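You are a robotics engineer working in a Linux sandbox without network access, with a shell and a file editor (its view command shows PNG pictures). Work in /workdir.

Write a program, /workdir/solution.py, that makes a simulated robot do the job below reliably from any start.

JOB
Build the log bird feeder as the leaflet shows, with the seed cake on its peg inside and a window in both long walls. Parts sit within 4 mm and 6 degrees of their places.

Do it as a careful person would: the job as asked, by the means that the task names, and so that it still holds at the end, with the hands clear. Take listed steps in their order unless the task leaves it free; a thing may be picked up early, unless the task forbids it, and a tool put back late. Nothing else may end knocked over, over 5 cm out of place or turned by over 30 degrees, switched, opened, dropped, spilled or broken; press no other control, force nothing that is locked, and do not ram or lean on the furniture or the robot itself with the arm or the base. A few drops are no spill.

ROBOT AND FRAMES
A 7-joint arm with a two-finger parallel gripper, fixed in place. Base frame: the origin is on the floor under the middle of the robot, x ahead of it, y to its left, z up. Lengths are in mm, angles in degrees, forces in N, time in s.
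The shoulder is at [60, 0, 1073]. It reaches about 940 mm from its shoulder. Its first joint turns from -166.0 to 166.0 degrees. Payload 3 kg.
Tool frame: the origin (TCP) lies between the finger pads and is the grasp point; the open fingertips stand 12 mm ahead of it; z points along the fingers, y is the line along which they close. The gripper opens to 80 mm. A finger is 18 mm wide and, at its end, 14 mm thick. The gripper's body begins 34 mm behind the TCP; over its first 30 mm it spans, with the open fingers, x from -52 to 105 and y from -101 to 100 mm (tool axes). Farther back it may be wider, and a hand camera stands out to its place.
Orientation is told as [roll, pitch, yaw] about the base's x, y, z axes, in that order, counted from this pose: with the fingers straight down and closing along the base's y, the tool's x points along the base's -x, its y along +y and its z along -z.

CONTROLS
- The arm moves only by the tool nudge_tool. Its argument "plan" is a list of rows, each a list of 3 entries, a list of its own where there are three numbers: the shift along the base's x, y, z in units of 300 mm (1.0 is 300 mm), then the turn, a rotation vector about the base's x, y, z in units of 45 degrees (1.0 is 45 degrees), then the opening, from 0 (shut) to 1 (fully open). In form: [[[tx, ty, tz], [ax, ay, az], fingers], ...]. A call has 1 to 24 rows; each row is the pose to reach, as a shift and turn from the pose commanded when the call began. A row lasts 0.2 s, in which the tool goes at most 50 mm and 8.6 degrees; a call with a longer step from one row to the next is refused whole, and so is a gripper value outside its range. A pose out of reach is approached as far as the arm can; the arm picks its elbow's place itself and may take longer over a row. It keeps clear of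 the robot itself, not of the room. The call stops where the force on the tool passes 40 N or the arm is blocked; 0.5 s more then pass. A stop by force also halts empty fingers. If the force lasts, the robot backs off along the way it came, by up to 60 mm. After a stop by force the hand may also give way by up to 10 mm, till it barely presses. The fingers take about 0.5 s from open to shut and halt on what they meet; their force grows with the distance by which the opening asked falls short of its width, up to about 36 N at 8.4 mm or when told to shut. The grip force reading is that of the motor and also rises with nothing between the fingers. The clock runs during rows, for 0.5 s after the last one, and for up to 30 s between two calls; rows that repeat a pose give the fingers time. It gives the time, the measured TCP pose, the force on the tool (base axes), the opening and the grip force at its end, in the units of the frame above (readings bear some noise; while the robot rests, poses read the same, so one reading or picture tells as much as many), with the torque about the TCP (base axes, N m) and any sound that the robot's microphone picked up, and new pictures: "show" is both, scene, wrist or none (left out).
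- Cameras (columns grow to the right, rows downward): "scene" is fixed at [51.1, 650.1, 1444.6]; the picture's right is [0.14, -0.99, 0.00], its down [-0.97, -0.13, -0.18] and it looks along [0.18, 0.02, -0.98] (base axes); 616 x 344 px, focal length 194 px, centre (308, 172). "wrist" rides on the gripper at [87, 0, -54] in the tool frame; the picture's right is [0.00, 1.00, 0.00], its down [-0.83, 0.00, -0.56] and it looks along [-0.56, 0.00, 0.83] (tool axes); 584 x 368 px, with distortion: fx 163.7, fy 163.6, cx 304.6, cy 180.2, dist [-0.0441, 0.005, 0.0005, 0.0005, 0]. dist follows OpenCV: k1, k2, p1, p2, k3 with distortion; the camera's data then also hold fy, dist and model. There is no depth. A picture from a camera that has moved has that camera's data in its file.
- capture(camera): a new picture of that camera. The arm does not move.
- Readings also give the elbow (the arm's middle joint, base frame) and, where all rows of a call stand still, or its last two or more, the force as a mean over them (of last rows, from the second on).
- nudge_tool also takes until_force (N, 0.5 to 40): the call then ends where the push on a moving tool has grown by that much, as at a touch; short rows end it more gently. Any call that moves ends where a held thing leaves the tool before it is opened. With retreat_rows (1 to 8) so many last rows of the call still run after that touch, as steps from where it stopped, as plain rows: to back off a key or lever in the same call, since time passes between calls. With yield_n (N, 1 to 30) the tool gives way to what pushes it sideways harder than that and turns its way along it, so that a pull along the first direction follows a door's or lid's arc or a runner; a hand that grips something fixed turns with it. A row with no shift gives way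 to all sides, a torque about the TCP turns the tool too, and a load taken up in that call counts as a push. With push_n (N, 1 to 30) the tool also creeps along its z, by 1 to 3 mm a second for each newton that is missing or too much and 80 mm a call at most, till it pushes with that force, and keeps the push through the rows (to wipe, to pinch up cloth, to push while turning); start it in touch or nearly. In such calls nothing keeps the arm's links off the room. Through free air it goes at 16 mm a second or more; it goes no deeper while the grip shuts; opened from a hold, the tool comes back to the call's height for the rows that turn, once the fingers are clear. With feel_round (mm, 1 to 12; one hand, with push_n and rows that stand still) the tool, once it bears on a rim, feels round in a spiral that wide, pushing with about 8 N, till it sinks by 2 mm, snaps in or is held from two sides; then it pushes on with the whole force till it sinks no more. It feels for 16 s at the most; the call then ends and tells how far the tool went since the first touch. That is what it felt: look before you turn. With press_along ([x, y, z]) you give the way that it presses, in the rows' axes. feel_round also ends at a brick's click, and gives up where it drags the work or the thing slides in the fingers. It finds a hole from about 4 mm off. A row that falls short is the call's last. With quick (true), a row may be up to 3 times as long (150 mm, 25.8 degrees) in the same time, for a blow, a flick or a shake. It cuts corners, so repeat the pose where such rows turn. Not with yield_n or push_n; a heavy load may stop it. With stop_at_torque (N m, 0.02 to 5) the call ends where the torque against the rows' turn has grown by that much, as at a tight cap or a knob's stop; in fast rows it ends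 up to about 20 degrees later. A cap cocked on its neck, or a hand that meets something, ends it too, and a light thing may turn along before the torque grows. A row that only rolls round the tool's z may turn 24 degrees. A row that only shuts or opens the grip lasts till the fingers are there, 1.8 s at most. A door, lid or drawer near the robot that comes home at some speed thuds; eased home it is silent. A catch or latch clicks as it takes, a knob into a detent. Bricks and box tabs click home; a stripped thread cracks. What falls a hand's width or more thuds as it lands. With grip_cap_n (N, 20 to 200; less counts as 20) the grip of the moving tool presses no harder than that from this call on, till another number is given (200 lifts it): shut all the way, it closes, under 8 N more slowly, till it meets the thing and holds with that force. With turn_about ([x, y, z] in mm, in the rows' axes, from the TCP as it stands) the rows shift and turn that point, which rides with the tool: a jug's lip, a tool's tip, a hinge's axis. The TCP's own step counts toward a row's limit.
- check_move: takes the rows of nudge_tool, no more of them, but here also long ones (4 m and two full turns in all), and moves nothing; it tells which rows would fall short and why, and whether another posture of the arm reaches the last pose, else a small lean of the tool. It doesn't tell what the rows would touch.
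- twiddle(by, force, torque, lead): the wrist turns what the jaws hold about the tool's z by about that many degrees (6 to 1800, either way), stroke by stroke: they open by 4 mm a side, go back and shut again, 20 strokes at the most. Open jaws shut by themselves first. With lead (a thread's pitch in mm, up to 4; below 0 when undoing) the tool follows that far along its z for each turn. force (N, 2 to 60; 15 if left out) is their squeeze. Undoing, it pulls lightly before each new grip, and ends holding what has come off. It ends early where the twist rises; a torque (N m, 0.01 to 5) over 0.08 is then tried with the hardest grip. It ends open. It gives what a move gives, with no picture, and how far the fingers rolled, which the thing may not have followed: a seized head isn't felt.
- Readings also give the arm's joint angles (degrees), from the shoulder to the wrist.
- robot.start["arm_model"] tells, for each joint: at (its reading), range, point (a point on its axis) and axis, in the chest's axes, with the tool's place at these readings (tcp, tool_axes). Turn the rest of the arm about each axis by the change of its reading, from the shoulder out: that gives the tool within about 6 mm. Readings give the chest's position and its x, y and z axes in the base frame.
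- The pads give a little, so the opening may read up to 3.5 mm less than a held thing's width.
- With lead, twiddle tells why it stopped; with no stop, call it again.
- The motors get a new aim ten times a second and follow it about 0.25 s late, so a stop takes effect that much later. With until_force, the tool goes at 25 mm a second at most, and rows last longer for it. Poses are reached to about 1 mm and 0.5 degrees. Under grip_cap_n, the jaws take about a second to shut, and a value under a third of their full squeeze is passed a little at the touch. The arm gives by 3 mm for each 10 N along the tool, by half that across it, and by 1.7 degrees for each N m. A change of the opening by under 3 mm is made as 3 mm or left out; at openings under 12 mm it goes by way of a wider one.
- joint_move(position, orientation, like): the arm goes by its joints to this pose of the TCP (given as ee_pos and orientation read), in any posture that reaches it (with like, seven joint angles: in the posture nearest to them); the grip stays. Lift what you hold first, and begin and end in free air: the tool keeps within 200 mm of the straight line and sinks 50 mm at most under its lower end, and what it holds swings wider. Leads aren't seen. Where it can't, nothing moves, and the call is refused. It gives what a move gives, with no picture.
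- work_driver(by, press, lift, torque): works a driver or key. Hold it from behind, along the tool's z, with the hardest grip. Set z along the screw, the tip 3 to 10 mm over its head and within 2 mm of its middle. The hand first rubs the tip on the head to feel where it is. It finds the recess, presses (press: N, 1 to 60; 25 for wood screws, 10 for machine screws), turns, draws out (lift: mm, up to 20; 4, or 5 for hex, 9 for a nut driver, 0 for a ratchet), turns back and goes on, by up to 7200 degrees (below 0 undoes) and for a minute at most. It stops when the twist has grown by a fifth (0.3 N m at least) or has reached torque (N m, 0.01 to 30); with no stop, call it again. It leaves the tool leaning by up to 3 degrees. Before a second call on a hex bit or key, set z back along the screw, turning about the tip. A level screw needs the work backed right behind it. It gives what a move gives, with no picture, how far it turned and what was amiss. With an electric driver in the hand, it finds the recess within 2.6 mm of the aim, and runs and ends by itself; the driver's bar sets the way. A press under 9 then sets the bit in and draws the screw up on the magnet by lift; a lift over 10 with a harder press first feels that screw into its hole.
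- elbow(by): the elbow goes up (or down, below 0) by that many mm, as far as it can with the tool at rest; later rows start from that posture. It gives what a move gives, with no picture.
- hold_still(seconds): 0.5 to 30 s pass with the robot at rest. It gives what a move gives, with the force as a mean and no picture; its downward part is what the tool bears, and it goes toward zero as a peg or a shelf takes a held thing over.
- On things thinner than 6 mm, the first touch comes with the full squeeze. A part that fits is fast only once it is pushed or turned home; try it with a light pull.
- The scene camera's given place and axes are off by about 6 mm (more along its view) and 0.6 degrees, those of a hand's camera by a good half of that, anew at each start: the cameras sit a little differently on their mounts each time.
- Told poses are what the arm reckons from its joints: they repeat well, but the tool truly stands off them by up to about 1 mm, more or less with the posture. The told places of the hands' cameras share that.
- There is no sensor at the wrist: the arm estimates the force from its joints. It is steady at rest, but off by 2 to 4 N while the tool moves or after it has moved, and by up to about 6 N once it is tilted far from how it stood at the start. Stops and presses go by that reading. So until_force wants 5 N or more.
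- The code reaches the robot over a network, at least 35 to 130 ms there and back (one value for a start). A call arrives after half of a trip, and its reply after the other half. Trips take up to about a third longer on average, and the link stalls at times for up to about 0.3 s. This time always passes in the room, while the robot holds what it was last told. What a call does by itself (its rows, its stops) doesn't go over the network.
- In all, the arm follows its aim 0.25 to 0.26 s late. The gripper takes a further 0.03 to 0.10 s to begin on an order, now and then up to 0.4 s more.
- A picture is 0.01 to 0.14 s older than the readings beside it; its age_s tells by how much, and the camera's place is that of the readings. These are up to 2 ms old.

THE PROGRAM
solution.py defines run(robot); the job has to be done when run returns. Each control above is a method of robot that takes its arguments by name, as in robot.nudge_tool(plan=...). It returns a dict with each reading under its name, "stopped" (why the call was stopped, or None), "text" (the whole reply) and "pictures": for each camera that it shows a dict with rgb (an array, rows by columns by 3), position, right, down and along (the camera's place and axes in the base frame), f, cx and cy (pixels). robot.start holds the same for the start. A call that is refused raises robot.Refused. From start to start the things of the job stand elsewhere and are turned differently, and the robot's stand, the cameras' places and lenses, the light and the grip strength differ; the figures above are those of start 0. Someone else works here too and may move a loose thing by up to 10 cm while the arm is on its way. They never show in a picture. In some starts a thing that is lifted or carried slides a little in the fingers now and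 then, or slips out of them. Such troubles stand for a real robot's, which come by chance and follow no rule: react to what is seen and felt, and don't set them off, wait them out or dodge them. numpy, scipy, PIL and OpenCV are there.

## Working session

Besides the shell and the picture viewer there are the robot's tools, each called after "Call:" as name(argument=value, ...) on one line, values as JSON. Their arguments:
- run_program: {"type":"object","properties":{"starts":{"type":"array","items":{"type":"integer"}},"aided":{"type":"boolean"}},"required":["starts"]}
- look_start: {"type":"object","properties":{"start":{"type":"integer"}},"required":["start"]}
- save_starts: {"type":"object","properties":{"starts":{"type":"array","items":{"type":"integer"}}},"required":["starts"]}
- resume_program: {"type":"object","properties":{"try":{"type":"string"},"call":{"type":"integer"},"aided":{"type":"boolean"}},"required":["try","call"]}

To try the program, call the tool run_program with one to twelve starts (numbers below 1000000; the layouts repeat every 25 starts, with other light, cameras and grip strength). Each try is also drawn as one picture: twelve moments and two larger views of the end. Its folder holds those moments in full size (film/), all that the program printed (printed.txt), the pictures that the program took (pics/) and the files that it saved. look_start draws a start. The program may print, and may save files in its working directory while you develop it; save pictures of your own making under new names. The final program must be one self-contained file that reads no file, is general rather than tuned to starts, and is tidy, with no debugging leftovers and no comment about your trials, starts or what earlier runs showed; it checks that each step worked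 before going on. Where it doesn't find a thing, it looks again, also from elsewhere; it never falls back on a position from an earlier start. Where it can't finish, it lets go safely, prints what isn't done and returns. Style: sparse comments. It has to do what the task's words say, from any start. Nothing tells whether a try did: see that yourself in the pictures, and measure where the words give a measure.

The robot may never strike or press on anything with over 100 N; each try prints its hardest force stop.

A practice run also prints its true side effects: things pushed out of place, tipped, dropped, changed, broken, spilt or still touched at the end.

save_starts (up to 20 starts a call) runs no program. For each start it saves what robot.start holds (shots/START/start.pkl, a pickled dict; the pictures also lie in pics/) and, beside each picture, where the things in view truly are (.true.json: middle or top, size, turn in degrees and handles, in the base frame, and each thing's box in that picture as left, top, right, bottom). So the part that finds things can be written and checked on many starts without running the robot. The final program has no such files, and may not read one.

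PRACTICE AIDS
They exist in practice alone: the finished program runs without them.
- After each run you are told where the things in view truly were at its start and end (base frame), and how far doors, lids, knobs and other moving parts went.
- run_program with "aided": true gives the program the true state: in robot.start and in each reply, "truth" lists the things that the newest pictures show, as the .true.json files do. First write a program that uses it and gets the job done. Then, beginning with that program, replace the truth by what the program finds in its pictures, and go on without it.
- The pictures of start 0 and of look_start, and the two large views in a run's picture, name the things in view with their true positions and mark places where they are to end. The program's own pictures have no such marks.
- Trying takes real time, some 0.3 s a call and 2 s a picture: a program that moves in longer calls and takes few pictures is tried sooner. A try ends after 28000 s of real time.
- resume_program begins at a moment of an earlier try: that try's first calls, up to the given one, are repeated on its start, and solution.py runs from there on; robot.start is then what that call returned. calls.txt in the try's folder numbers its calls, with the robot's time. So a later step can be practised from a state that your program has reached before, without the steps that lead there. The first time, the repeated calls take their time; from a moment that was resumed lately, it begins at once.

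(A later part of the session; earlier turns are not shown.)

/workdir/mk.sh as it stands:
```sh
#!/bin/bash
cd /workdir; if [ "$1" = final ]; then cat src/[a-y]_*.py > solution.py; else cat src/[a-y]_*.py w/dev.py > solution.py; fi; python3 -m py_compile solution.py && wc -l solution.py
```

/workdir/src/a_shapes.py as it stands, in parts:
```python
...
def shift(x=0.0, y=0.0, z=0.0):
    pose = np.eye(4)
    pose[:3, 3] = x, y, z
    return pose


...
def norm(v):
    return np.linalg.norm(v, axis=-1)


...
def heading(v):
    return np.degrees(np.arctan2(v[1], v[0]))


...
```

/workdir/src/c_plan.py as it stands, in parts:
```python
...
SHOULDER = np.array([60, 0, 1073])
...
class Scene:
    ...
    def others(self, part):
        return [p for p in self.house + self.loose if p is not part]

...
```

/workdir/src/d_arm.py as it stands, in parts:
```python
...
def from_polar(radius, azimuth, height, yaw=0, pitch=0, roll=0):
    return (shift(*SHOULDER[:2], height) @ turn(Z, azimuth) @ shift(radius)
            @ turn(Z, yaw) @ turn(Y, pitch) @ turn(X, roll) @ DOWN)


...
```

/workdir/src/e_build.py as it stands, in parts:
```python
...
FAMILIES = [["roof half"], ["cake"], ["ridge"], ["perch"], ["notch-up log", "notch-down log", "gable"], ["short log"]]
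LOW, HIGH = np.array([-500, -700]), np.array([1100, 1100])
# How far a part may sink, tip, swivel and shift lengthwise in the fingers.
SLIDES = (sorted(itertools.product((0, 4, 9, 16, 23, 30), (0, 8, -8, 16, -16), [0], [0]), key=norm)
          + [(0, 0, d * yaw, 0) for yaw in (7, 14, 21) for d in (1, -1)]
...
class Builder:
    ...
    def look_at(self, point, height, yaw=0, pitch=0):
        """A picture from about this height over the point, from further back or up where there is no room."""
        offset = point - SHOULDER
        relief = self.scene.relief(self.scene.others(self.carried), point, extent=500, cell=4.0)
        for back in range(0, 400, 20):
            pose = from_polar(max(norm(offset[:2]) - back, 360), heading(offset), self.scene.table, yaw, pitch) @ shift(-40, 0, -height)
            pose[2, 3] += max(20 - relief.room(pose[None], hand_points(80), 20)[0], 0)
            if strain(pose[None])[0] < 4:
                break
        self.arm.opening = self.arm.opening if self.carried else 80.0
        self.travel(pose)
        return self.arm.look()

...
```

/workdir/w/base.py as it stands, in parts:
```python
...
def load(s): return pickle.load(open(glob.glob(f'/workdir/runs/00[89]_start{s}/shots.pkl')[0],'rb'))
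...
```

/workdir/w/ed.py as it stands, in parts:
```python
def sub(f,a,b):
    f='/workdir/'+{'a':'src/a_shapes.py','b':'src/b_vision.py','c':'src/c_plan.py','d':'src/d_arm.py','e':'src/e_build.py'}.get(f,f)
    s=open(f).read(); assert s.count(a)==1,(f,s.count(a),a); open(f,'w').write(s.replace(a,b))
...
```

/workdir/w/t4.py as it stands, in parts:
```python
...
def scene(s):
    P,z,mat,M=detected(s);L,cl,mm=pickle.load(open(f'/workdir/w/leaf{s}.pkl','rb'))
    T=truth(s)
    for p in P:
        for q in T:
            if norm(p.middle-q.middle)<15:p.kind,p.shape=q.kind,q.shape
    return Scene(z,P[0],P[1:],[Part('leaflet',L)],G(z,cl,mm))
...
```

```bash
cd /workdir; cat src/c_plan.py
```

```text
# ---------------------------------------------------------------- the leaflet's steps

def roof_slot(side, raised=0):
    """A roof half on its pegs; with its eave raised by some degrees it rests on its upper edge."""
    return turn(Z, side) @ shift(45 + raised / 8, 0, 113.6 + 0.73 * raised) @ turn(Z, -90) @ turn(X, raised - SLOPE) @ shift(0, 14.6, -3.25)


def across(height):
    return [shift(x, 0, height) @ turn(Z, 90) for x in (58, -58)]


def lengthwise(height):
    return [shift(0, y, height) for y in (44, -44)]


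# Each step has a kind, its places on the floor and the step that it rests on.
STEPS = [("cake", [shift(0, 0, 15)], None), ("short log", across(16.2), None), ("notch-up log", lengthwise(28.5), 1),
         ("short log", across(40.7), 2), ("notch-down log", lengthwise(53), 3), ("short log", across(65.2), 4),
         ("perch", [shift(0, -88, 15)], None), ("gable", lengthwise(77.5), 5), ("ridge", [shift(0, 0, 106) @ turn(Z, 90)], 7),
         ("roof half", [roof_slot(0), roof_slot(180)], 7)]

# How wide each kind is in the fingers, how far from its middle it rests, how deep its seat is, and how high it may read when home.
Build = namedtuple("Build", "width span depth play")
BUILD = {"cake": Build(49.6, 0, 20, 1), "short log": Build(18, 44, 6, 1), "notch-up log": Build(18, 58, 6, 1),
         "notch-down log": Build(18, 58, 6, 1), "perch": Build(9.6, 40, 12, 1.4), "gable": Build(18, 58, 6, 0.2),
         "ridge": Build(13.6, 44, 21, 1.3), "roof half": Build(11.3, 44, 22, 1)}
Rest = namedtuple("Rest", "regrasps pose release")
STOCK = Counter(piece(kind) for kind, slots, _ in STEPS for _ in slots)

# The peg or post by which a part is turned up from its side: where and at what angle it is pinched, and its width.
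PIVOTS = {"gable": ((46.5, 7, 54.6), 70, 6), "perch": ((40, 10, 10.2), 65, 15.8)}


@functools.cache
def rests(kind):
    """The ways that a part can lie: the regrasps to get it upright, its pose, and a pose from which it settles into that."""
    ways = [(0, 0, 0, 0)]
    if piece(kind) in ("short log", "window log", "ridge"):
        rolls = (90, -90, 180) if kind == "ridge" else (90, -90, 180, 45, -45, 135, -135)
        ways += [(1, 0, 90, 0), (1, 0, -90, 0)] + [(2, roll, 0, 0) for roll in rolls]
    elif kind in PIVOTS:
        ways += [(0, 0, 0, 15), (0, 0, 0, -15), (1, 90, 0, 0), (1, -90, 0, 0)]
    return [Rest(regrasps, resting(kind, roll, pitch), resting(kind, roll + lean, pitch)) for regrasps, roll, pitch, lean in ways]


def best_rest(kind, tool, opening):
    """The way nearest to upright in which the part can be put down from this hold; long parts are stood on end on the way."""
    for rest in rests(kind):
        if (rest.release @ tool)[2, 2] < -UPRIGHT:
            lowest = apply(rest.release @ tool, hand_points(opening))[:, 2].min()
            if lowest > -3:
                return rest._replace(release=moved(rest.release, max(1 - lowest, 0) * Z))
    return Rest(3, None, None)


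def variants(kind):
    """The ways to bring a part into its slot, as poses in the slot's frame with their costs."""
    if kind == "roof half":
        return [(inv(roof_slot(0)) @ roof_slot(0, raised), raised / 2) for raised in (0, 6, 12)]
    return [(turn(Z, angle), 0) for angle in range(0, 360, 15 if kind == "cake" else 180)]


# ---------------------------------------------------------------- planning

SHOULDER = np.array([60, 0, 1073])
UPPER_ARM, FOREARM = 326.6, 392.8
DOWN = turn(Y, 180)
FINGER = Shape((0, finger_solids(0)[:2])).skin
BODY = Shape((0, [box((-32, 32), (-102, 102), (-100, -34)) + [plane((d * 12, 0, 10), (d * 22, 0, -34)) for d in (1, -1)],
                  box((-53, 0), (-40, 40), (-100, -46)), box((0, 80), (-16, 16), (-100, -46)),
                  box((68, 116), (-18, 18), (-95, -42))]), spacing=6).skin
WRIST = Shape((0, [cone(0, 0, (-260, -100), 60, sides=8)]), spacing=30).skin
SET_ASIDE = 15.0
UPRIGHT = 0.55  # the least downward share of the fingers' direction
Grasp = namedtuple("Grasp", "cost part tool roll width opening slide", defaults=[None] * 5)


@functools.lru_cache(64)
def hand_points(opening):
    finger = FINGER + opening / 2 * Y
    return np.vstack([BODY[BODY[:, 2] > -90], WRIST, finger, finger * (1, -1, 1)]).astype(np.float32)


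def twist(poses):
    """The hand's yaw against the line from the shoulder, in the range that the wrist turns through."""
    return wrap(heading(-poses[..., :2, 0].T) - heading((poses[..., :3, 3] - SHOULDER).T) - 45) + 45


def strain(poses):
    """How awkward each tool pose is for the arm; infinite where it is out of reach."""
    axis = poses[:, :3, 2]
    back = SHOULDER - (poses[:, :3, 3] - 207 * axis)
    along, outward = (back * axis).sum(1), -back[:, :2] / norm(back[:, :2])[:, None]
    stretch, wrung = np.hypot(along, norm(back - along[:, None] * axis) - 88), abs(twist(poses) - 45)
    forearm = 77.8 - np.degrees(np.arctan2(back[:, 2], norm(back[:, :2]) - 88)) - corner(FOREARM, stretch, UPPER_ARM)
    folded = np.degrees(np.arctan2((axis[:, :2] * outward).sum(1), -axis[:, 2])) - forearm
    cost = np.maximum(abs(stretch - 460) - 220, 0) / 10 + np.maximum(wrung - 100, 0) / 25 + np.maximum(folded, 0) / 4
    return np.where((stretch > 190) & (stretch < 710) & (wrung < 157) & (axis[:, 2] < -UPRIGHT), cost, np.inf)


class Relief:
    """The heights of everything on the table around a spot."""

    def __init__(self, clouds, table, centre, extent=300, cell=1.0):
        self.low, self.cell, self.widened = np.float32(centre[:2] - extent), cell, {}
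        self.heights = np.full((int(2 * extent / cell),) * 2, table, np.float32)
        points = np.vstack(clouds)
        points = points[(abs(points[:, :2] - centre[:2]) < extent - cell).all(1)]
        np.maximum.at(self.heights, self.index(points), np.float32(points[:, 2]))

    def index(self, points):
        cells = np.clip((points[..., :2] - self.low) / self.cell, 0, len(self.heights) - 1).astype(np.int32)
        return cells[..., 0], cells[..., 1]

    def room(self, poses, points, margin):
        """How far the points, carried by each pose, stay above the things widened by the margin."""
        if margin not in self.widened:
            x, y = np.meshgrid(*[np.arange(-(margin // self.cell), margin // self.cell + 1) * self.cell] * 2)
            self.widened[margin] = cv2.dilate(self.heights, np.uint8(np.hypot(x, y) <= margin))
        poses = np.float32(poses)
        world = np.float32(points) @ poses[:, :3, :3].transpose(0, 2, 1) + poses[:, None, :3, 3]
        return (world[..., 2] - self.widened[margin][self.index(world)]).min(1)

    def crowding(self, poses, opening, least=1.5):
        """A cost for how near the hand comes to things; infinite where it would touch."""
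        cost, points = strain(poses), hand_points(opening)
        for margin, price in ((least, np.inf), (3, 3), (6, 1)):
            open_ = np.nonzero(np.isfinite(cost))[0]
            cost[open_[self.room(poses[open_], points, margin) < margin - 0.1]] += price
        return cost


def pinches(kind, rest):
    """Tool poses from above, across the part as it lies, with their costs and the part's width there."""
    shape, pad = SHAPES[kind], np.array(list(itertools.product(np.linspace(-7.5, 7.5, 6), [0], np.linspace(-4.5, 10.5, 6))))
    top, steps = apply(rest, shape.corners)[:, 2].max(), (shape.high[0] - 5) // 9
    for pitch in (0, 10, -10, 20, -20, 30, -30, 45, -45):
        lowest = 12 * np.cos(np.radians(pitch)) + 9 * np.sin(np.radians(abs(pitch))) + (9.2 if kind == "roof half" else 1.6)
        for x, z in [(0, 17)] if kind == "cake" else itertools.product(np.arange(-steps, steps + 1) * 9, np.arange(lowest, top + 9, 3)):
            pose = inv(rest) @ shift(x, 0, z) @ turn(Y, pitch) @ DOWN
            skin = apply(inv(pose), shape.skin)
            between = skin[(abs(skin[:, 0]) < 9) & (abs(skin[:, 2] - 3) < 9), 1]
            if len(between) and np.ptp(between) < 60:
                pose, width = pose @ shift(y=(between.min() + between.max()) / 2), round(np.ptp(between), 1)
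                touching = (shape.distance(apply(pose, [pad + side * (width / 2 - 1) * Y for side in (1, -1)])) < 0).mean()
                if touching > 0.24:
                    cost = 4 * (1 - touching) + 25 * max(0.38 - touching, 0) + (x / 35) ** 2 + (pitch / 14) ** 2
                    spins = [spin for spin, _ in variants(kind)] if kind == "cake" else [pose @ turn(Z, flip) @ inv(pose) for flip in (0, 180)]
                    yield from ((cost, spin @ pose, width) for spin in spins)
    if kind in PIVOTS and abs(rest[2, 1]) > 0.9:
        ((x, y, z), angle, width), side = PIVOTS[kind], np.sign(rest[2, 1])
        yield from ((5, shift(d * x, side * y, z) @ turn(Z, 90 * side) @ turn(Y, angle) @ DOWN, width) for d in (1, -1))


@functools.cache
def grips(kind):
    """Costs, tool poses in the part's frame, rolls against its faces, widths, openings, and the put-downs before it can be built in."""
    options = []
    for rest in [way.pose for way in rests(kind) if way.pose[2, 0] ** 2 < 0.5 and np.allclose(way.pose, way.release)]:
        itself = Relief([apply(rest, SHAPES[kind].skin)], 0, np.zeros(3), 250)
        for cost, pose, width in pinches(kind, rest):
            steady = pose[2, 2] < -0.93 and abs(pose[0, 3]) <= 0.66 * BUILD[kind].span + 0.1 and abs(width - BUILD[kind].width) < 1
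            detours = 0 if steady else 1 + best_rest(kind, pose, round(width + 4)).regrasps
            cost += max(10 - itself.room(rest @ pose[None], BODY, 2)[0], 0) / 2
            for roll in (0, 8, -8, 15, -15, 22, -22) if rest[2, 2] > 0.9 else [0]:
                tool, least = pose @ turn(X, roll), round(width + 6 + 0.6 * abs(roll))
                for opening, margin, price in [(least, 0, abs(roll) / 2)] if roll else [(least, 1.5, 0), (least + 6, 1.5, 0), (least, 0, 5)]:
                    if detours < 4 and itself.room(rest @ tool[None], hand_points(opening), margin)[0] > 0.3:
                        options.append((cost + price, tool, roll, width, opening, max(detours, abs(roll) > 15)))
                        break
    return [np.array(column) for column in zip(*sorted(options, key=lambda o: o[0] + SET_ASIDE * o[5] ** 2))]


@functools.cache
def pushing_hands():
    """Poses of the shut hand, upright and tilted, with the fingertips just over the origin or over a board lying there."""
    hands = [turn(Z, towards) @ turn(Y, tilt) @ turn(Z, yaw) @ DOWN
             for tilt in (0, 20, 40) for towards in range(0, 360, 30 if tilt else 360) for yaw in range(0, 360, 30)]
    tips = np.array(list(itertools.product((-9, 9), (-14.5, 14.5), [12])))
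    return np.array([moved(hand, (lift - apply(hand, tips)[:, 2].min()) * Z - 12 * hand[:3, 2] * (1, 1, 0)) for hand in hands for lift in (2, 9)])


def pushed(part, spot, slide):
    """Roughly how a lying part moves when a spot of it is pushed along."""
    gyration, lever = 0.55 * part.shape.high[0], np.cross(spot - part.middle, slide)[2] / norm(slide)
    step = slide / (1 + (lever / gyration) ** 2)
    return shift(*part.middle + step) @ turn(Z, np.degrees(norm(step) * lever / gyration ** 2)) @ shift(*-part.middle)


class Scene:
    """What is known of the table: the house so far (its floor first), the loose parts and what else is in the way."""

    def __init__(self, table, floor, fixtures, ground):
        self.table, self.house, self.fixtures, self.ground = table, [floor], fixtures, ground
        self.loose, self.failed = [], []

    @property
    def floor(self):
        return self.house[0]

    def relief(self, parts, centre, **size):
        return Relief([p.skin for p in parts + self.fixtures] + [self.ground.clutter], self.table, centre, **size)

    def others(self, part):
        return [p for p in self.house + self.loose if p is not part]

    def planned(self, first, last):
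        return [Part(kind, self.floor.pose @ slot) for kind, slots, _ in STEPS[first:last] for slot in slots]

    def open_slots(self, step):
        return [slot for slot in STEPS[step][1] if not any(p.step == step and norm(p.slot[:3, 3] - slot[:3, 3]) < 1 for p in self.house)]

    def supports(self, step):
        return [p for p in self.house[1:] if p.step == STEPS[step][2]]

    def outermost(self):
        top = max((p.step for p in self.house[1:] if p.kind != "perch"), default=None)
        return [p for p in self.house[1:] if p.step == top or p.kind == "perch"]

    def doubt(self, poses):
        """A cost for tool poses like those that the hand has failed at."""
        alike = [(norm(poses[:, :3, 3] - pose[:3, 3]) < 20) & ((poses[:, :3, :3] * pose[:3, :3]).sum((1, 2)) > 2.992) for pose in self.failed]
        return 6.0 * np.sum(alike, axis=0) ** 2

    def seat_costs(self, site, kind, slots, tools, margin):
        """The cost of building with each grasp, by slot and variant."""
        cost = lambda poses: site.crowding(poses, BUILD[kind].width + 3, margin) + self.doubt(poses)
        return np.array([[price + cost(self.floor.pose @ slot @ variant @ tools) for variant, price in variants(kind)] for slot in slots])

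    def grasp(self, part, obstacles, slots=()):
        """The best grasp of the part; it costs dearly if the part has to be put down on its way into a slot."""
        costs, poses, rolls, widths, openings, detours = grips(part.kind)
        around, itself = self.relief(obstacles, part.middle), Relief([part.skin], self.table, part.middle, 200)
        site = self.relief(obstacles, self.floor.middle) if slots else None
        costs = costs + SET_ASIDE * detours ** 2 + 1e3 * np.isinf(strain(part.pose @ poses)) + self.doubt(part.pose @ poses)
        order = np.argsort(costs, kind="stable")
        best = Grasp(np.inf, part)
        for chunk in np.array_split(order, len(order) // 60 + 1):
            if costs[chunk[0]] >= min(best.cost, 1e3):
                break
            for opening, roll in set(zip(openings[chunk], rolls[chunk])):
                chosen = chunk[(openings[chunk] == opening) & (rolls[chunk] == roll)]
                chosen = chosen[itself.room(part.pose @ poses[chosen], hand_points(opening), 0) > 0]
                total = costs[chosen] + around.crowding(part.pose @ poses[chosen], opening)
                if site:
                    fit_for = np.nonzero((detours[chosen] == 0) & (total < best.cost))[0]
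                    holds = poses[chosen[fit_for]] @ turn(X, -roll)
                    total[fit_for] += self.seat_costs(site, part.kind, slots, holds, 1).min((0, 1)).clip(max=SET_ASIDE)
                if len(total) and total.min() < best.cost:
                    best = Grasp(total.min(), part, poses[chosen[total.argmin()]], roll, widths[chosen[total.argmin()]], opening)
        for wider in (8, 8) if best.tool is not None else ():
            if min(relief.room(part.pose @ best.tool[None], hand_points(best.opening + wider), 3)[0] for relief in (around, itself)) > 1:
                best = best._replace(opening=best.opening + wider)
        return best

    def seat_for(self, part, held, slots):
        """The slot and the variant that suit this hold; None if there is no such."""
        tool = inv(held)
        if abs(tool[0, 3]) > 0.66 * BUILD[part.kind].span + 8 or tool[2, 2] > -0.88 or abs(tool[2, 1]) > 0.1:
            return None
        costs = self.seat_costs(self.relief(self.others(part), self.floor.middle), part.kind, slots, tool[None], 0)[..., 0]
        slot, variant = np.unravel_index(costs.argmin(), costs.shape)
        return (slots[slot], variants(part.kind)[variant][0]) if costs.min() < SET_ASIDE else None

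    def next_grasp(self, part, slots=(), avoid=()):
        """A grasp of the part or, if it is hemmed in, of a loose part that has to go first."""
        direct = self.grasp(part, self.others(part), slots)
        if direct.tool is not None or len(avoid) > 1:
            return direct
        neighbours = [p for p in part.near(self.loose) if p not in avoid]
        groups = [[p] for p in neighbours] + [list(pair) for pair in itertools.combinations(neighbours, 2)]
        if np.isfinite(self.grasp(part, self.house).cost):
            for group in sorted(groups, key=lambda g: sum(norm(p.middle - part.middle) for p in g))[:12]:
                if np.isfinite(self.grasp(part, [p for p in self.others(part) if p not in group]).cost):
                    first = self.next_grasp(group[0], (), avoid + (part,))
                    if first.tool is not None:
                        return first._replace(cost=first.cost + 2 * SET_ASIDE)
        return direct

    def push(self, part):
        """Where to set the shut fingers beside a part that can't be grasped, and the slide that takes it to where it can."""
        others, best, half = self.others(part), Grasp(np.inf, part), part.shape.high[0]
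        around, itself = self.relief(others, part.middle), Relief([part.skin], self.table, part.middle, 200)
        centre = shift(*part.middle[:2], self.table) @ turn(Z, heading(part.pose[:, 0]))
        lying = centre @ resting(part.kind) if part.propped else part.pose
        for angle, x in [(0, 0), (180, 0), *itertools.product((90, -90, 60, 120, -60, -120), half * np.array([0, 0.5, -0.5, 0.85, -0.85]))]:
            way, hands = (centre @ turn(Z, angle))[:3, 0], centre @ shift(x) @ pushing_hands()
            poses = np.array([shift(*-back * way) @ hands for back in range(int(half) + 30, -20, -4)])
            first_touch = np.argmin([itself.room(row, hand_points(0)[::4], 3) > 0 for row in poses], axis=0)
            starts = poses[first_touch - 1, np.arange(len(hands))][first_touch > 0]
            starts = starts[itself.room(starts, hand_points(0), 2) > 0]
            costs = around.crowding(starts, 0) + self.doubt(starts) + 20 * (1 + starts[:, 2, 2]) + abs(x) / 20 + 4 * (angle % 90 > 0)
            starts, costs = starts[np.argsort(costs)[:40]], np.sort(costs)[:40]
            for length in range(30, 61 if x else 181, 30):
                motion = pushed(part, apply(centre, x * X), length * way)
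                costs = np.maximum(costs, around.crowding(shift(*length * way) @ starts, 0))
                if (costs.min(initial=np.inf) >= best.cost or around.room(motion[None], part.skin[::20] + 3 * Z, 0)[0] < 0
                        or not self.ground.holds(apply(motion, part.middle + 20 * np.array([X, -X, Y, -Y])))):
                    break
                total = costs.min() + length / 15 + self.grasp(Part(part.kind, motion @ lying), others).cost
                if total < best.cost:
                    best = Grasp(total, part, inv(part.pose) @ starts[costs.argmin()], opening=0, slide=length * way)
        return best

    def endangered(self, step, spared):
        """A loose part that the hand could hardly get at once this step is built."""
        coming = self.planned(step, step + 1)
        for part in self.floor.near(self.loose, 60):
            if part is not spared:
                later = [p for p in part.near(self.loose) if turn_of(p.kind, step) >= turn_of(part.kind, step) and p is not spared]
                if self.grasp(part, self.house + coming + later).cost > self.grasp(part, self.house + later).cost + 8:
                    return part
        return None

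    def free_spot(self, part, held, opening, step):
        """A Rest on the bare mat, as upright as the hold allows, where the part can be picked up well when its turn comes."""
        centre, rest = self.floor.middle, best_rest(part.kind, inv(held), opening)
        if rest.pose is None:
            return None
        now = self.relief(self.others(part), centre, extent=800, cell=4.0)
        later = self.relief(self.others(part) + self.planned(step, turn_of(part.kind, step, last=True) + 1), centre, extent=800, cell=4.0)
        points = self.ground.mosaic.points[::2, ::2][self.ground.mat[::2, ::2]]
        points = points[abs(norm(points[:, :2] - SHOULDER[:2]) - 560) < 200]
        places = np.tile([turn(Z, yaw) for yaw in range(0, 360, 15)], (len(points), 1, 1))
        places[:, :3, 3] = np.repeat(points, 24, axis=0)
        tool, hand = rest.release @ inv(held), part.pose @ inv(held)
        costs = norm(places[:, :2, 3] - part.pose[:2, 3]) / 60 + abs(twist(places @ tool) - twist(hand)) / 90
        costs += strain(places @ tool) + self.doubt(places @ tool) + np.maximum(300 - norm(places[:, :2, 3] - centre[:2]), 0) / 30
        outline = apply(rest.pose, part.shape.skin[::len(part.shape.skin) // 60]) * (1, 1, 0) + Z
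        _, tools, _, _, openings, detours = grips(part.kind)
        tools = rest.pose @ tools
        usual = np.nonzero((detours <= rest.regrasps) & (tools[:, 2, 2] < -UPRIGHT))[0]
        itself = Relief([apply(rest.pose, part.shape.skin)], 0, np.zeros(3), 250)
        usual = list(itertools.islice((k for k in usual if itself.room(tools[None, k], hand_points(openings[k]), 0)[0] > 0.3), 4))
        for margin in (32, 24, 12):
            for chunk in np.array_split(places[np.argsort(costs)[:np.isfinite(costs).sum()]], 200):
                chunk = chunk[self.ground.holds(outline @ chunk[:, :3, :3].transpose(0, 2, 1) + chunk[:, None, :3, 3])]
                chunk = chunk[later.room(chunk, outline, margin) > 0]
                chunk = chunk[now.room(chunk @ tool, hand_points(opening + 4), 8) > 0]
                easy = [(strain(chunk @ tools[k]) < 2) & (later.room(chunk @ tools[k], hand_points(openings[k] + 4), 12) > 1.4) for k in usual]
                for place in chunk[np.any(easy, axis=0)]:
                    return rest._replace(pose=place @ rest.pose, release=place @ rest.release)
        return None


def turn_of(kind, step, last=False):
    """The next step, or the last, that takes a part of this kind."""
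    return ([k for k in range(step, len(STEPS)) if STEPS[k][0] == kind] or [step])[-last]
```

```bash
cd /workdir/w; cat > t33.py <<'E'
import pickle,glob,numpy as np
rows=[]
for f in sorted(glob.glob('/workdir/runs/04[3459]_start*/replies.pkl')):
    st,R=pickle.load(open(f,'rb'))
    for i,(n,k,o) in enumerate(R):
        if n=='capture' or 'ee_pos' not in o: continue
        p=np.array(o['ee_pos'])-(60,0,0); az=np.degrees(np.arctan2(p[1],p[0]))
        if az>100 or az<-60: rows.append((f.split('/')[-2],i,round(az),round(np.hypot(*p[:2])),round(p[2]),np.round(o['joint angles']).tolist(),(o.get('stopped') or '')[:30]))
import collections
seen=collections.Counter()
for r in rows:
    if r[2]>105 or r[2]<-60:
        seen[r[0]]+=1
        if seen[r[0]]<4: print(*r)
print(len(rows))
E
OMP_NUM_THREADS=1 python3 t33.py; cat hooks.py | head -80; cat sum.sh; cat ed.py
```

```text
043_start425 53 106 794 891 [96.0, 63.0, 21.0, 48.0, -20.0, 72.0, 6.0] 
043_start426 55 109 797 890 [98.0, 66.0, 27.0, 45.0, -26.0, 74.0, 8.0] 
043_start427 59 109 796 890 [99.0, 64.0, 22.0, 46.0, -20.0, 72.0, 7.0] 
043_start428 57 115 807 891 [108.0, 77.0, 30.0, 24.0, -30.0, 82.0, 5.0] 
043_start428 58 115 804 934 [108.0, 72.0, 28.0, 26.0, -27.0, 85.0, 5.0] 
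043_start428 59 115 807 892 [108.0, 76.0, 30.0, 25.0, -28.0, 82.0, 4.0] 
043_start429 40 -86 512 890 [-31.0, 19.0, -54.0, 134.0, 25.0, 37.0, -18.0] 
043_start429 42 -78 666 890 [-44.0, 40.0, -40.0, 99.0, 31.0, 53.0, -19.0] 
043_start429 57 110 645 890 [90.0, 31.0, 21.0, 105.0, -16.0, 46.0, 10.0] 
043_start431 57 109 787 891 [112.0, 59.0, -7.0, 54.0, 7.0, 68.0, -3.0] 
043_start432 55 109 792 891 [98.0, 63.0, 23.0, 50.0, -22.0, 71.0, 8.0] 
043_start434 53 106 778 890 [94.0, 58.0, 22.0, 59.0, -20.0, 66.0, 7.0] 
043_start435 55 107 711 889 [85.0, 44.0, 29.0, 86.0, -24.0, 56.0, 13.0] 
043_start435 57 109 791 890 [96.0, 63.0, 26.0, 51.0, -25.0, 71.0, 8.0] 
044_start439 55 129 494 889 [69.0, 17.0, 58.0, 138.0, -26.0, 36.0, 19.0] 
044_start439 56 135 470 889 [50.0, 45.0, 83.0, 139.0, -60.0, 53.0, 41.0] 
044_start441 53 108 778 894 [94.0, 58.0, 25.0, 58.0, -22.0, 68.0, 9.0] 
044_start442 55 109 786 891 [96.0, 61.0, 24.0, 54.0, -23.0, 69.0, 8.0] 
044_start447 53 115 783 892 [100.0, 60.0, 28.0, 56.0, -27.0, 69.0, 10.0] 
044_start448 55 127 780 890 [107.0, 63.0, 39.0, 56.0, -37.0, 71.0, 13.0] 
044_start448 57 148 503 889 [67.0, 59.0, 84.0, 131.0, -70.0, 66.0, 45.0] 
045_start451 55 131 783 891 [110.0, 65.0, 43.0, 54.0, -41.0, 73.0, 14.0] 
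045_start451 57 145 488 890 [61.0, 78.0, 90.0, 133.0, -81.0, 82.0, 48.0] 
045_start452 59 109 778 891 [95.0, 58.0, 25.0, 58.0, -23.0, 68.0, 9.0] 
045_start452 61 109 786 889 [97.0, 61.0, 25.0, 53.0, -23.0, 70.0, 8.0] 
045_start453 57 115 788 891 [102.0, 62.0, 26.0, 52.0, -24.0, 70.0, 8.0] 
045_start454 40 -87 512 889 [-32.0, 19.0, -54.0, 134.0, 26.0, 37.0, -18.0] 
045_start454 42 -70 691 890 [-41.0, 43.0, -36.0, 92.0, 30.0, 55.0, -16.0] 
045_start454 59 110 645 890 [89.0, 31.0, 22.0, 105.0, -16.0, 46.0, 10.0] 
045_start455 63 110 787 892 [94.0, 62.0, 32.0, 53.0, -29.0, 71.0, 10.0] 
045_start456 55 108 798 892 [109.0, 64.0, -1.0, 44.0, 1.0, 72.0, 0.0] 
045_start467 55 108 780 892 [95.0, 58.0, 24.0, 58.0, -22.0, 68.0, 8.0] 
045_start470 57 106 792 890 [94.0, 63.0, 24.0, 49.0, -22.0, 71.0, 7.0] 
049_start460 51 108 789 890 [95.0, 62.0, 27.0, 52.0, -25.0, 70.0, 8.0] 
049_start464 57 129 491 891 [67.0, 16.0, 60.0, 138.0, -25.0, 36.0, 18.0] 
049_start464 58 136 461 891 [48.0, 71.0, 90.0, 138.0, -78.0, 76.0, 49.0] 
049_start464 59 136 461 1065 [51.0, 79.0, 114.0, 129.0, -66.0, 101.0, 49.0] 
049_start465 239 106 669 814 [75.0, 48.0, 34.0, 97.0, -35.0, 47.0, -50.0] 
049_start466 53 106 778 892 [97.0, 57.0, 15.0, 58.0, -14.0, 67.0, 5.0] 
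049_start466 55 107 782 892 [99.0, 58.0, 16.0, 56.0, -14.0, 68.0, 5.0] 
049_start478 55 115 789 890 [102.0, 62.0, 25.0, 52.0, -23.0, 70.0, 8.0] 
153
_S.step = None
_wrap(Builder, "work_on", lambda b, k: k != _S.step and not b.carried and (_checkpoint(b, k), setattr(_S, "step", k)))
_wrap(Builder, "survey", None, lambda b, c, r: L("survey z %.2f" % b.scene.table, V6(np.eye(4), b.arm.mount), "floor", b.scene.floor.middle, "%.1f" % heading(b.scene.floor.pose[:, 0]), " ".join("%s:%.0f" % (p.kind[:7], 100 * p.score) for p in b.scene.loose)))
_wrap(Builder, "pick", lambda b, g: L("pick", g.part.kind, g.part.middle.round(), "c%.1f" % g.cost, GD(g.tool), "open %.0f" % g.opening), lambda b, c, r, g: r or L("  PICK FAILED", b.arm.width))
_wrap(Builder, "still_there", lambda b, p, v: p.pose, lambda b, c, r, p, v: (L("  there", r, p.kind, "%.2f" % p.score, V6(c, p.pose)), _rec("there", b, v, p)))
_wrap(Builder, "track_held", lambda b, v: b.held, lambda b, c, r, v: (L("  held %.2f" % b.carried.score, V6(c, b.held), "w", b.arm.width), _rec("held", b, v, b.carried)))
_fh = fit_house
def fit_house(*a): r = _fh(*a); _S.hs = getattr(_S, "hs", []) + [round(r[0], 2)]; return r
_wrap(Builder, "track_house", lambda b, v: (setattr(_S, "hs", []), b.scene.floor.pose)[1], lambda b, c, r, v: L("  house", r, _S.hs, V6(c, b.scene.floor.pose)))
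_wrap(Builder, "slot_pose", None, lambda b, c, r, k, s, v: (L("  slot", V6(b.scene.floor.pose @ s, r)), _rec("slot", b, v, b.carried)))
_wrap(Builder, "check_seat", lambda b, p, v: (_S.__dict__.update(sv=v), p.pose)[1], lambda b, c, r, p, v: (L("  seated" if p in b.scene.house else "  NOT SEATED", "%.2f" % p.score, V6(b.scene.floor.pose @ p.slot, p.pose)), _rec("seated", b, v, p)))
_wrap(Builder, "set_aside", lambda b, k: L("  SET ASIDE"))
def _miss(b): return [(k[0], b.lacking(k)) for k in FAMILIES if b.lacking(k)]
_wrap(Builder, "search", lambda b, a: (L("  SEARCH", _miss(b), a), list(b.scene.loose))[1], lambda b, c, r, a: L("  SEARCHED", [(p.kind, p.middle.round(), round(p.score, 2), p.pose[2, :3], p.propped) for p in b.scene.loose if p not in c], "missing", _miss(b)))
def _spot(b, c, r, views, *a):
    L("   spotted", len(views), a[1:], [(p.kind, p.middle.round(), round(p.score, 2), p.pose[2, :3], p.propped) for p in r])
    b.scene.loose += r
    for v in views[:4]: _rec("spot", b, v, r[0] if r else None)
    b.scene.loose = [p for p in b.scene.loose if p not in r]
    _S.nspot = getattr(_S, "nspot", 0) + 1
    pickle.dump(dict(scene=b.scene, mat=b.mat, views=[(v.n, v.tool, v.w) for v in views], mount=b.arm.mount, args=a), open(f"spot_{_S.nspot}.pkl", "wb"))
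_wrap(Builder, "spot_missing", None, _spot)
_wrap(Builder, "find_house", lambda b: b.scene.floor.pose, lambda b, c, r: L("  HOUSE MOVED", V6(c, b.scene.floor.pose)))
_wrap(Builder, "review", None, lambda b, c, r, v, k: r and (L("  GONE", [(p.kind, p.middle) for p in r]), _rec("gone", b, v)))
_wrap(Builder, "back_off", lambda b, p, a: L("  BACK OFF", V6(p, b.arm.pose), b.arm.width))
def _ins(b, seat, *a): _S.seat = seat; _S.b = b; L("  insert from", V6(seat, b.arm.pose @ b.held))
def _ins2(b, c, r, seat, *a): _S.seat = None; L("  inserted" if r < a[0].play + 0.5 else "  INSERT FAILED", "%.1f" % r)
_wrap(Builder, "insert", _ins, _ins2)
_S.seat = None
def _run2(a, c, r, poses, **k):
    if _S.seat is not None: L("    ", "down" if k else "ring", V6(_S.seat, a.pose @ _S.b.held), _S.last["wrist_force"])
_wrap(Arm, "run", None, _run2)
_wrap(Arm, "grip", None, lambda a, c, r, o, **k: o or L("  grip", a.width, _S.last["finger_force"]))
_wrap(Arm, "straighten", lambda a: _S.last["joint angles"], lambda a, c, r: L("  straighten", c, _S.last["joint angles"]))
_wrap(Builder, "travel", None, lambda b, c, r, g: r or L("  TRAVEL FAILED", polar(g), polar(b.arm.pose), _S.last["joint angles"], [_S.last[k] for k in _S.last if "reach" in k]))
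_wrap(Builder, "look_at", None, lambda b, c, r, *a: None)
_wrap(Builder, "track_held", lambda b, v: b.held, lambda b, c, r, v: (abs(V6(c, b.held)).max() > 7 or b.carried.score < 0.35) and L("  SLID", b.carried.kind, "%.2f" % b.carried.score, V6(c, b.held)))
_wrap(Builder, "inspect", lambda b: L("  CHECK") if b.unfinished() else _checkpoint(b, 10))
_wrap(Builder, "supported", None, lambda b, c, r, *a: r or L("  supported False"))
_fs = fit_seat
def fit_seat(kind, seat, views, *a): r = _fs(kind, seat, views, *a); L("    seat" if len(views) == 1 else "    CHECK again", kind, "%.2f" % r.score, V6(seat, r.pose), "%.1f" % norm(r.skin - apply(seat, r.shape.skin)).max()); return r
_wrap(Builder, "push", lambda b, g: (L("  DRAG", g.part.kind, g.part.middle, g.slide, GD(g.part.pose @ g.tool)), g.part.pose)[1], lambda b, c, r, g: L("  DRAGGED", gap(c, g.part.pose), g.part in b.scene.loose))
#!/bin/bash
# sum.sh RUN: the notable lines of each try
for d in /workdir/runs/$1_*; do echo "## $(basename $d) $(grep '=== STEP' $d/log.txt | tail -1 | cut -c1-40) rings $(grep -c ' ring ' $d/log.txt) | $(tail -1 $d/log.txt)"; grep -E 'STOP|FAILED|NOT SEATED|ASIDE|SEARCH|GONE|BACK OFF|SOUND|False|Error|SLID|DRAG|ROLL|CHECK|MOVED' $d/log.txt | grep -vE 'SLID cake|left the tool.* 4[5-8]\.[0-9]$' | sed 's/; the commanded pose is now the measured one//' | cut -c1-${W:-190} | head -${H:-14}; done
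def sub(f,a,b):
    f='/workdir/'+{'a':'src/a_shapes.py','b':'src/b_vision.py','c':'src/c_plan.py','d':'src/d_arm.py','e':'src/e_build.py'}.get(f,f)
    s=open(f).read(); assert s.count(a)==1,(f,s.count(a),a); open(f,'w').write(s.replace(a,b))
def between(f,a,b,new):
    f='/workdir/'+{'a':'src/a_shapes.py','b':'src/b_vision.py','c':'src/c_plan.py','d':'src/d_arm.py','e':'src/e_build.py'}.get(f,f)
    s=open(f).read(); assert s.count(a)==1,(f,s.count(a),a); i=s.index(a); j=s.index(b,i+1) if b else len(s); open(f,'w').write(s[:i]+new+s[j:])
```

```bash
cd /workdir; cp -r src bak/src_ctx11a; cd w; cat > e1.py <<'E'
from ed import *
sub('e', '''LOW, HIGH = np.array([-500, -700]), np.array([1100, 1100])
''', '''LOW, HIGH = np.array([-500, -700]), np.array([1100, 1100])
SWEEP = (-75, 110)  # farther round, the robot's body is in the arm's way
''')
sub('e', '''        offset = point - SHOULDER
        relief = self.scene.relief(self.scene.others(self.carried), point, extent=500, cell=4.0)
        for back in range(0, 400, 20):
            pose = from_polar(max(norm(offset[:2]) - back, 360), heading(offset), self.scene.table, yaw, pitch) @ shift(-40, 0, -height)
''', '''        radius, azimuth = norm((point - SHOULDER)[:2]), np.clip(heading(point - SHOULDER), *SWEEP)
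        relief = self.scene.relief(self.scene.others(self.carried), point, extent=800, cell=4.0)
        for back in range(0, 400, 20):
            pose = from_polar(max(radius - back, 360), azimuth, self.scene.table, yaw, pitch) @ shift(-40, 0, -height)
''')
E
python3 e1.py; cd ..; ./mk.sh; sed -n 300,356p src/b_vision.py
```

```text
1965 solution.py
        column, row = np.round(spots[k, :2] / CELL).astype(int) + half
        top[row - 1:row + 2, column - 1:column + 2] = shape.hues[k]
    outline = cv2.convexHull(np.round((apply(pose, shape.corners)[:, :2] / CELL + half) * 16).astype(np.int32))
    body = cv2.fillConvexPoly(np.zeros(top.shape, np.uint8), outline, 1, shift=4)
    ring = (cv2.dilate(body, np.ones((7, 7))) - cv2.dilate(body, np.ones((3, 3)))).astype(np.float32)
    ring[:, ~body.any(0)] *= body.sum(1).max() / body.sum(0).max() / 2 + 0.5
    kernels = {hue: ((top == hue) & (body > 0)).astype(np.float32) for hue in set(top[body > 0]) - {-1}}
    kernels = {hue: k for hue, k in kernels.items() if k.sum() > 0.08 * body.sum()}
    main = max(kernels, key=lambda hue: kernels[hue].sum())
    kernels = {hue: k / k.sum() / len(kernels) for hue, k in kernels.items()}
    kernels[main] -= 0.7 * ring / ring.sum()
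    return kernels


def best_matches(mosaic, maps, kernels, yaws, count, apart, least=0.3):
    best, best_yaw = np.full(mosaic.rgb.shape[:2], -1, np.float32), np.zeros(mosaic.rgb.shape[:2])
    for yaw in yaws:
        score = 0
        for hue, kernel in kernels.items():
            spin = cv2.getRotationMatrix2D((len(kernel) // 2,) * 2, -float(yaw), 1)
            score = score + cv2.filter2D(maps[hue], -1, cv2.warpAffine(kernel, spin, kernel.shape), borderType=cv2.BORDER_CONSTANT)
        best_yaw[score > best] = yaw
        best = np.maximum(best, score)
    for _ in range(count):
        cell = np.unravel_index(best.argmax(), best.shape)
        if best[cell] < least:
            return
        yield mosaic.points[cell][:2], best_yaw[cell]
        offset = (mosaic.points - mosaic.points[cell]) @ turn(Z, best_yaw[cell])[:3, :3]
        best[(abs(offset[..., 0]) < apart[0]) & (abs(offset[..., 1]) < apart[1])] = -1


def edge_share(parts, views, others):
    """The share of the parts' edges that the pictures show, with most weight on the least supported direction."""
    found, expected = np.zeros((3, 3)), np.eye(3) * 1e-3
    for part, view in itertools.product(parts, views):
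        chosen = visible_edges(part, view, [*parts, *others])
        if len(chosen) >= 10:
            points, pixels, normals, rates = edge_geometry(part, view, chosen)
            error, strength = view.find_edges(pixels, normals, 2)
            jacobian = twist_rates(points, rates, parts[0].middle)[:, [0, 1, 5 if parts[0].kind != "cake" else 2]] / np.median(norm(rates))
            expected += jacobian.T @ jacobian
            found += jacobian.T @ (jacobian * (np.clip(strength / 4 - 0.5, 0, 1) * np.exp(-(error / 0.9) ** 2))[:, None])
    shares = np.linalg.eigvals(np.linalg.solve(expected, found)).real
    return float(shares.min() + shares.mean()) / 2


def visible_faces(part, view, others):
    """Points on the faces that the picture should show, and their colours."""
    spots, normals = apply(part.pose, part.shape.spots), part.shape.normals @ part.pose[:3, :3].T
    facing = np.nonzero((normals * (view.eye - spots)).sum(1) > 0.4 * norm(view.eye - spots))[0]
    facing = facing[view.sees(spots[facing], [part] + part.near(others))]
    return spots[facing], part.shape.hues[facing]


def colour_share(parts, views, others, mat):
    """The share of the parts' faces that show their colours."""
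```

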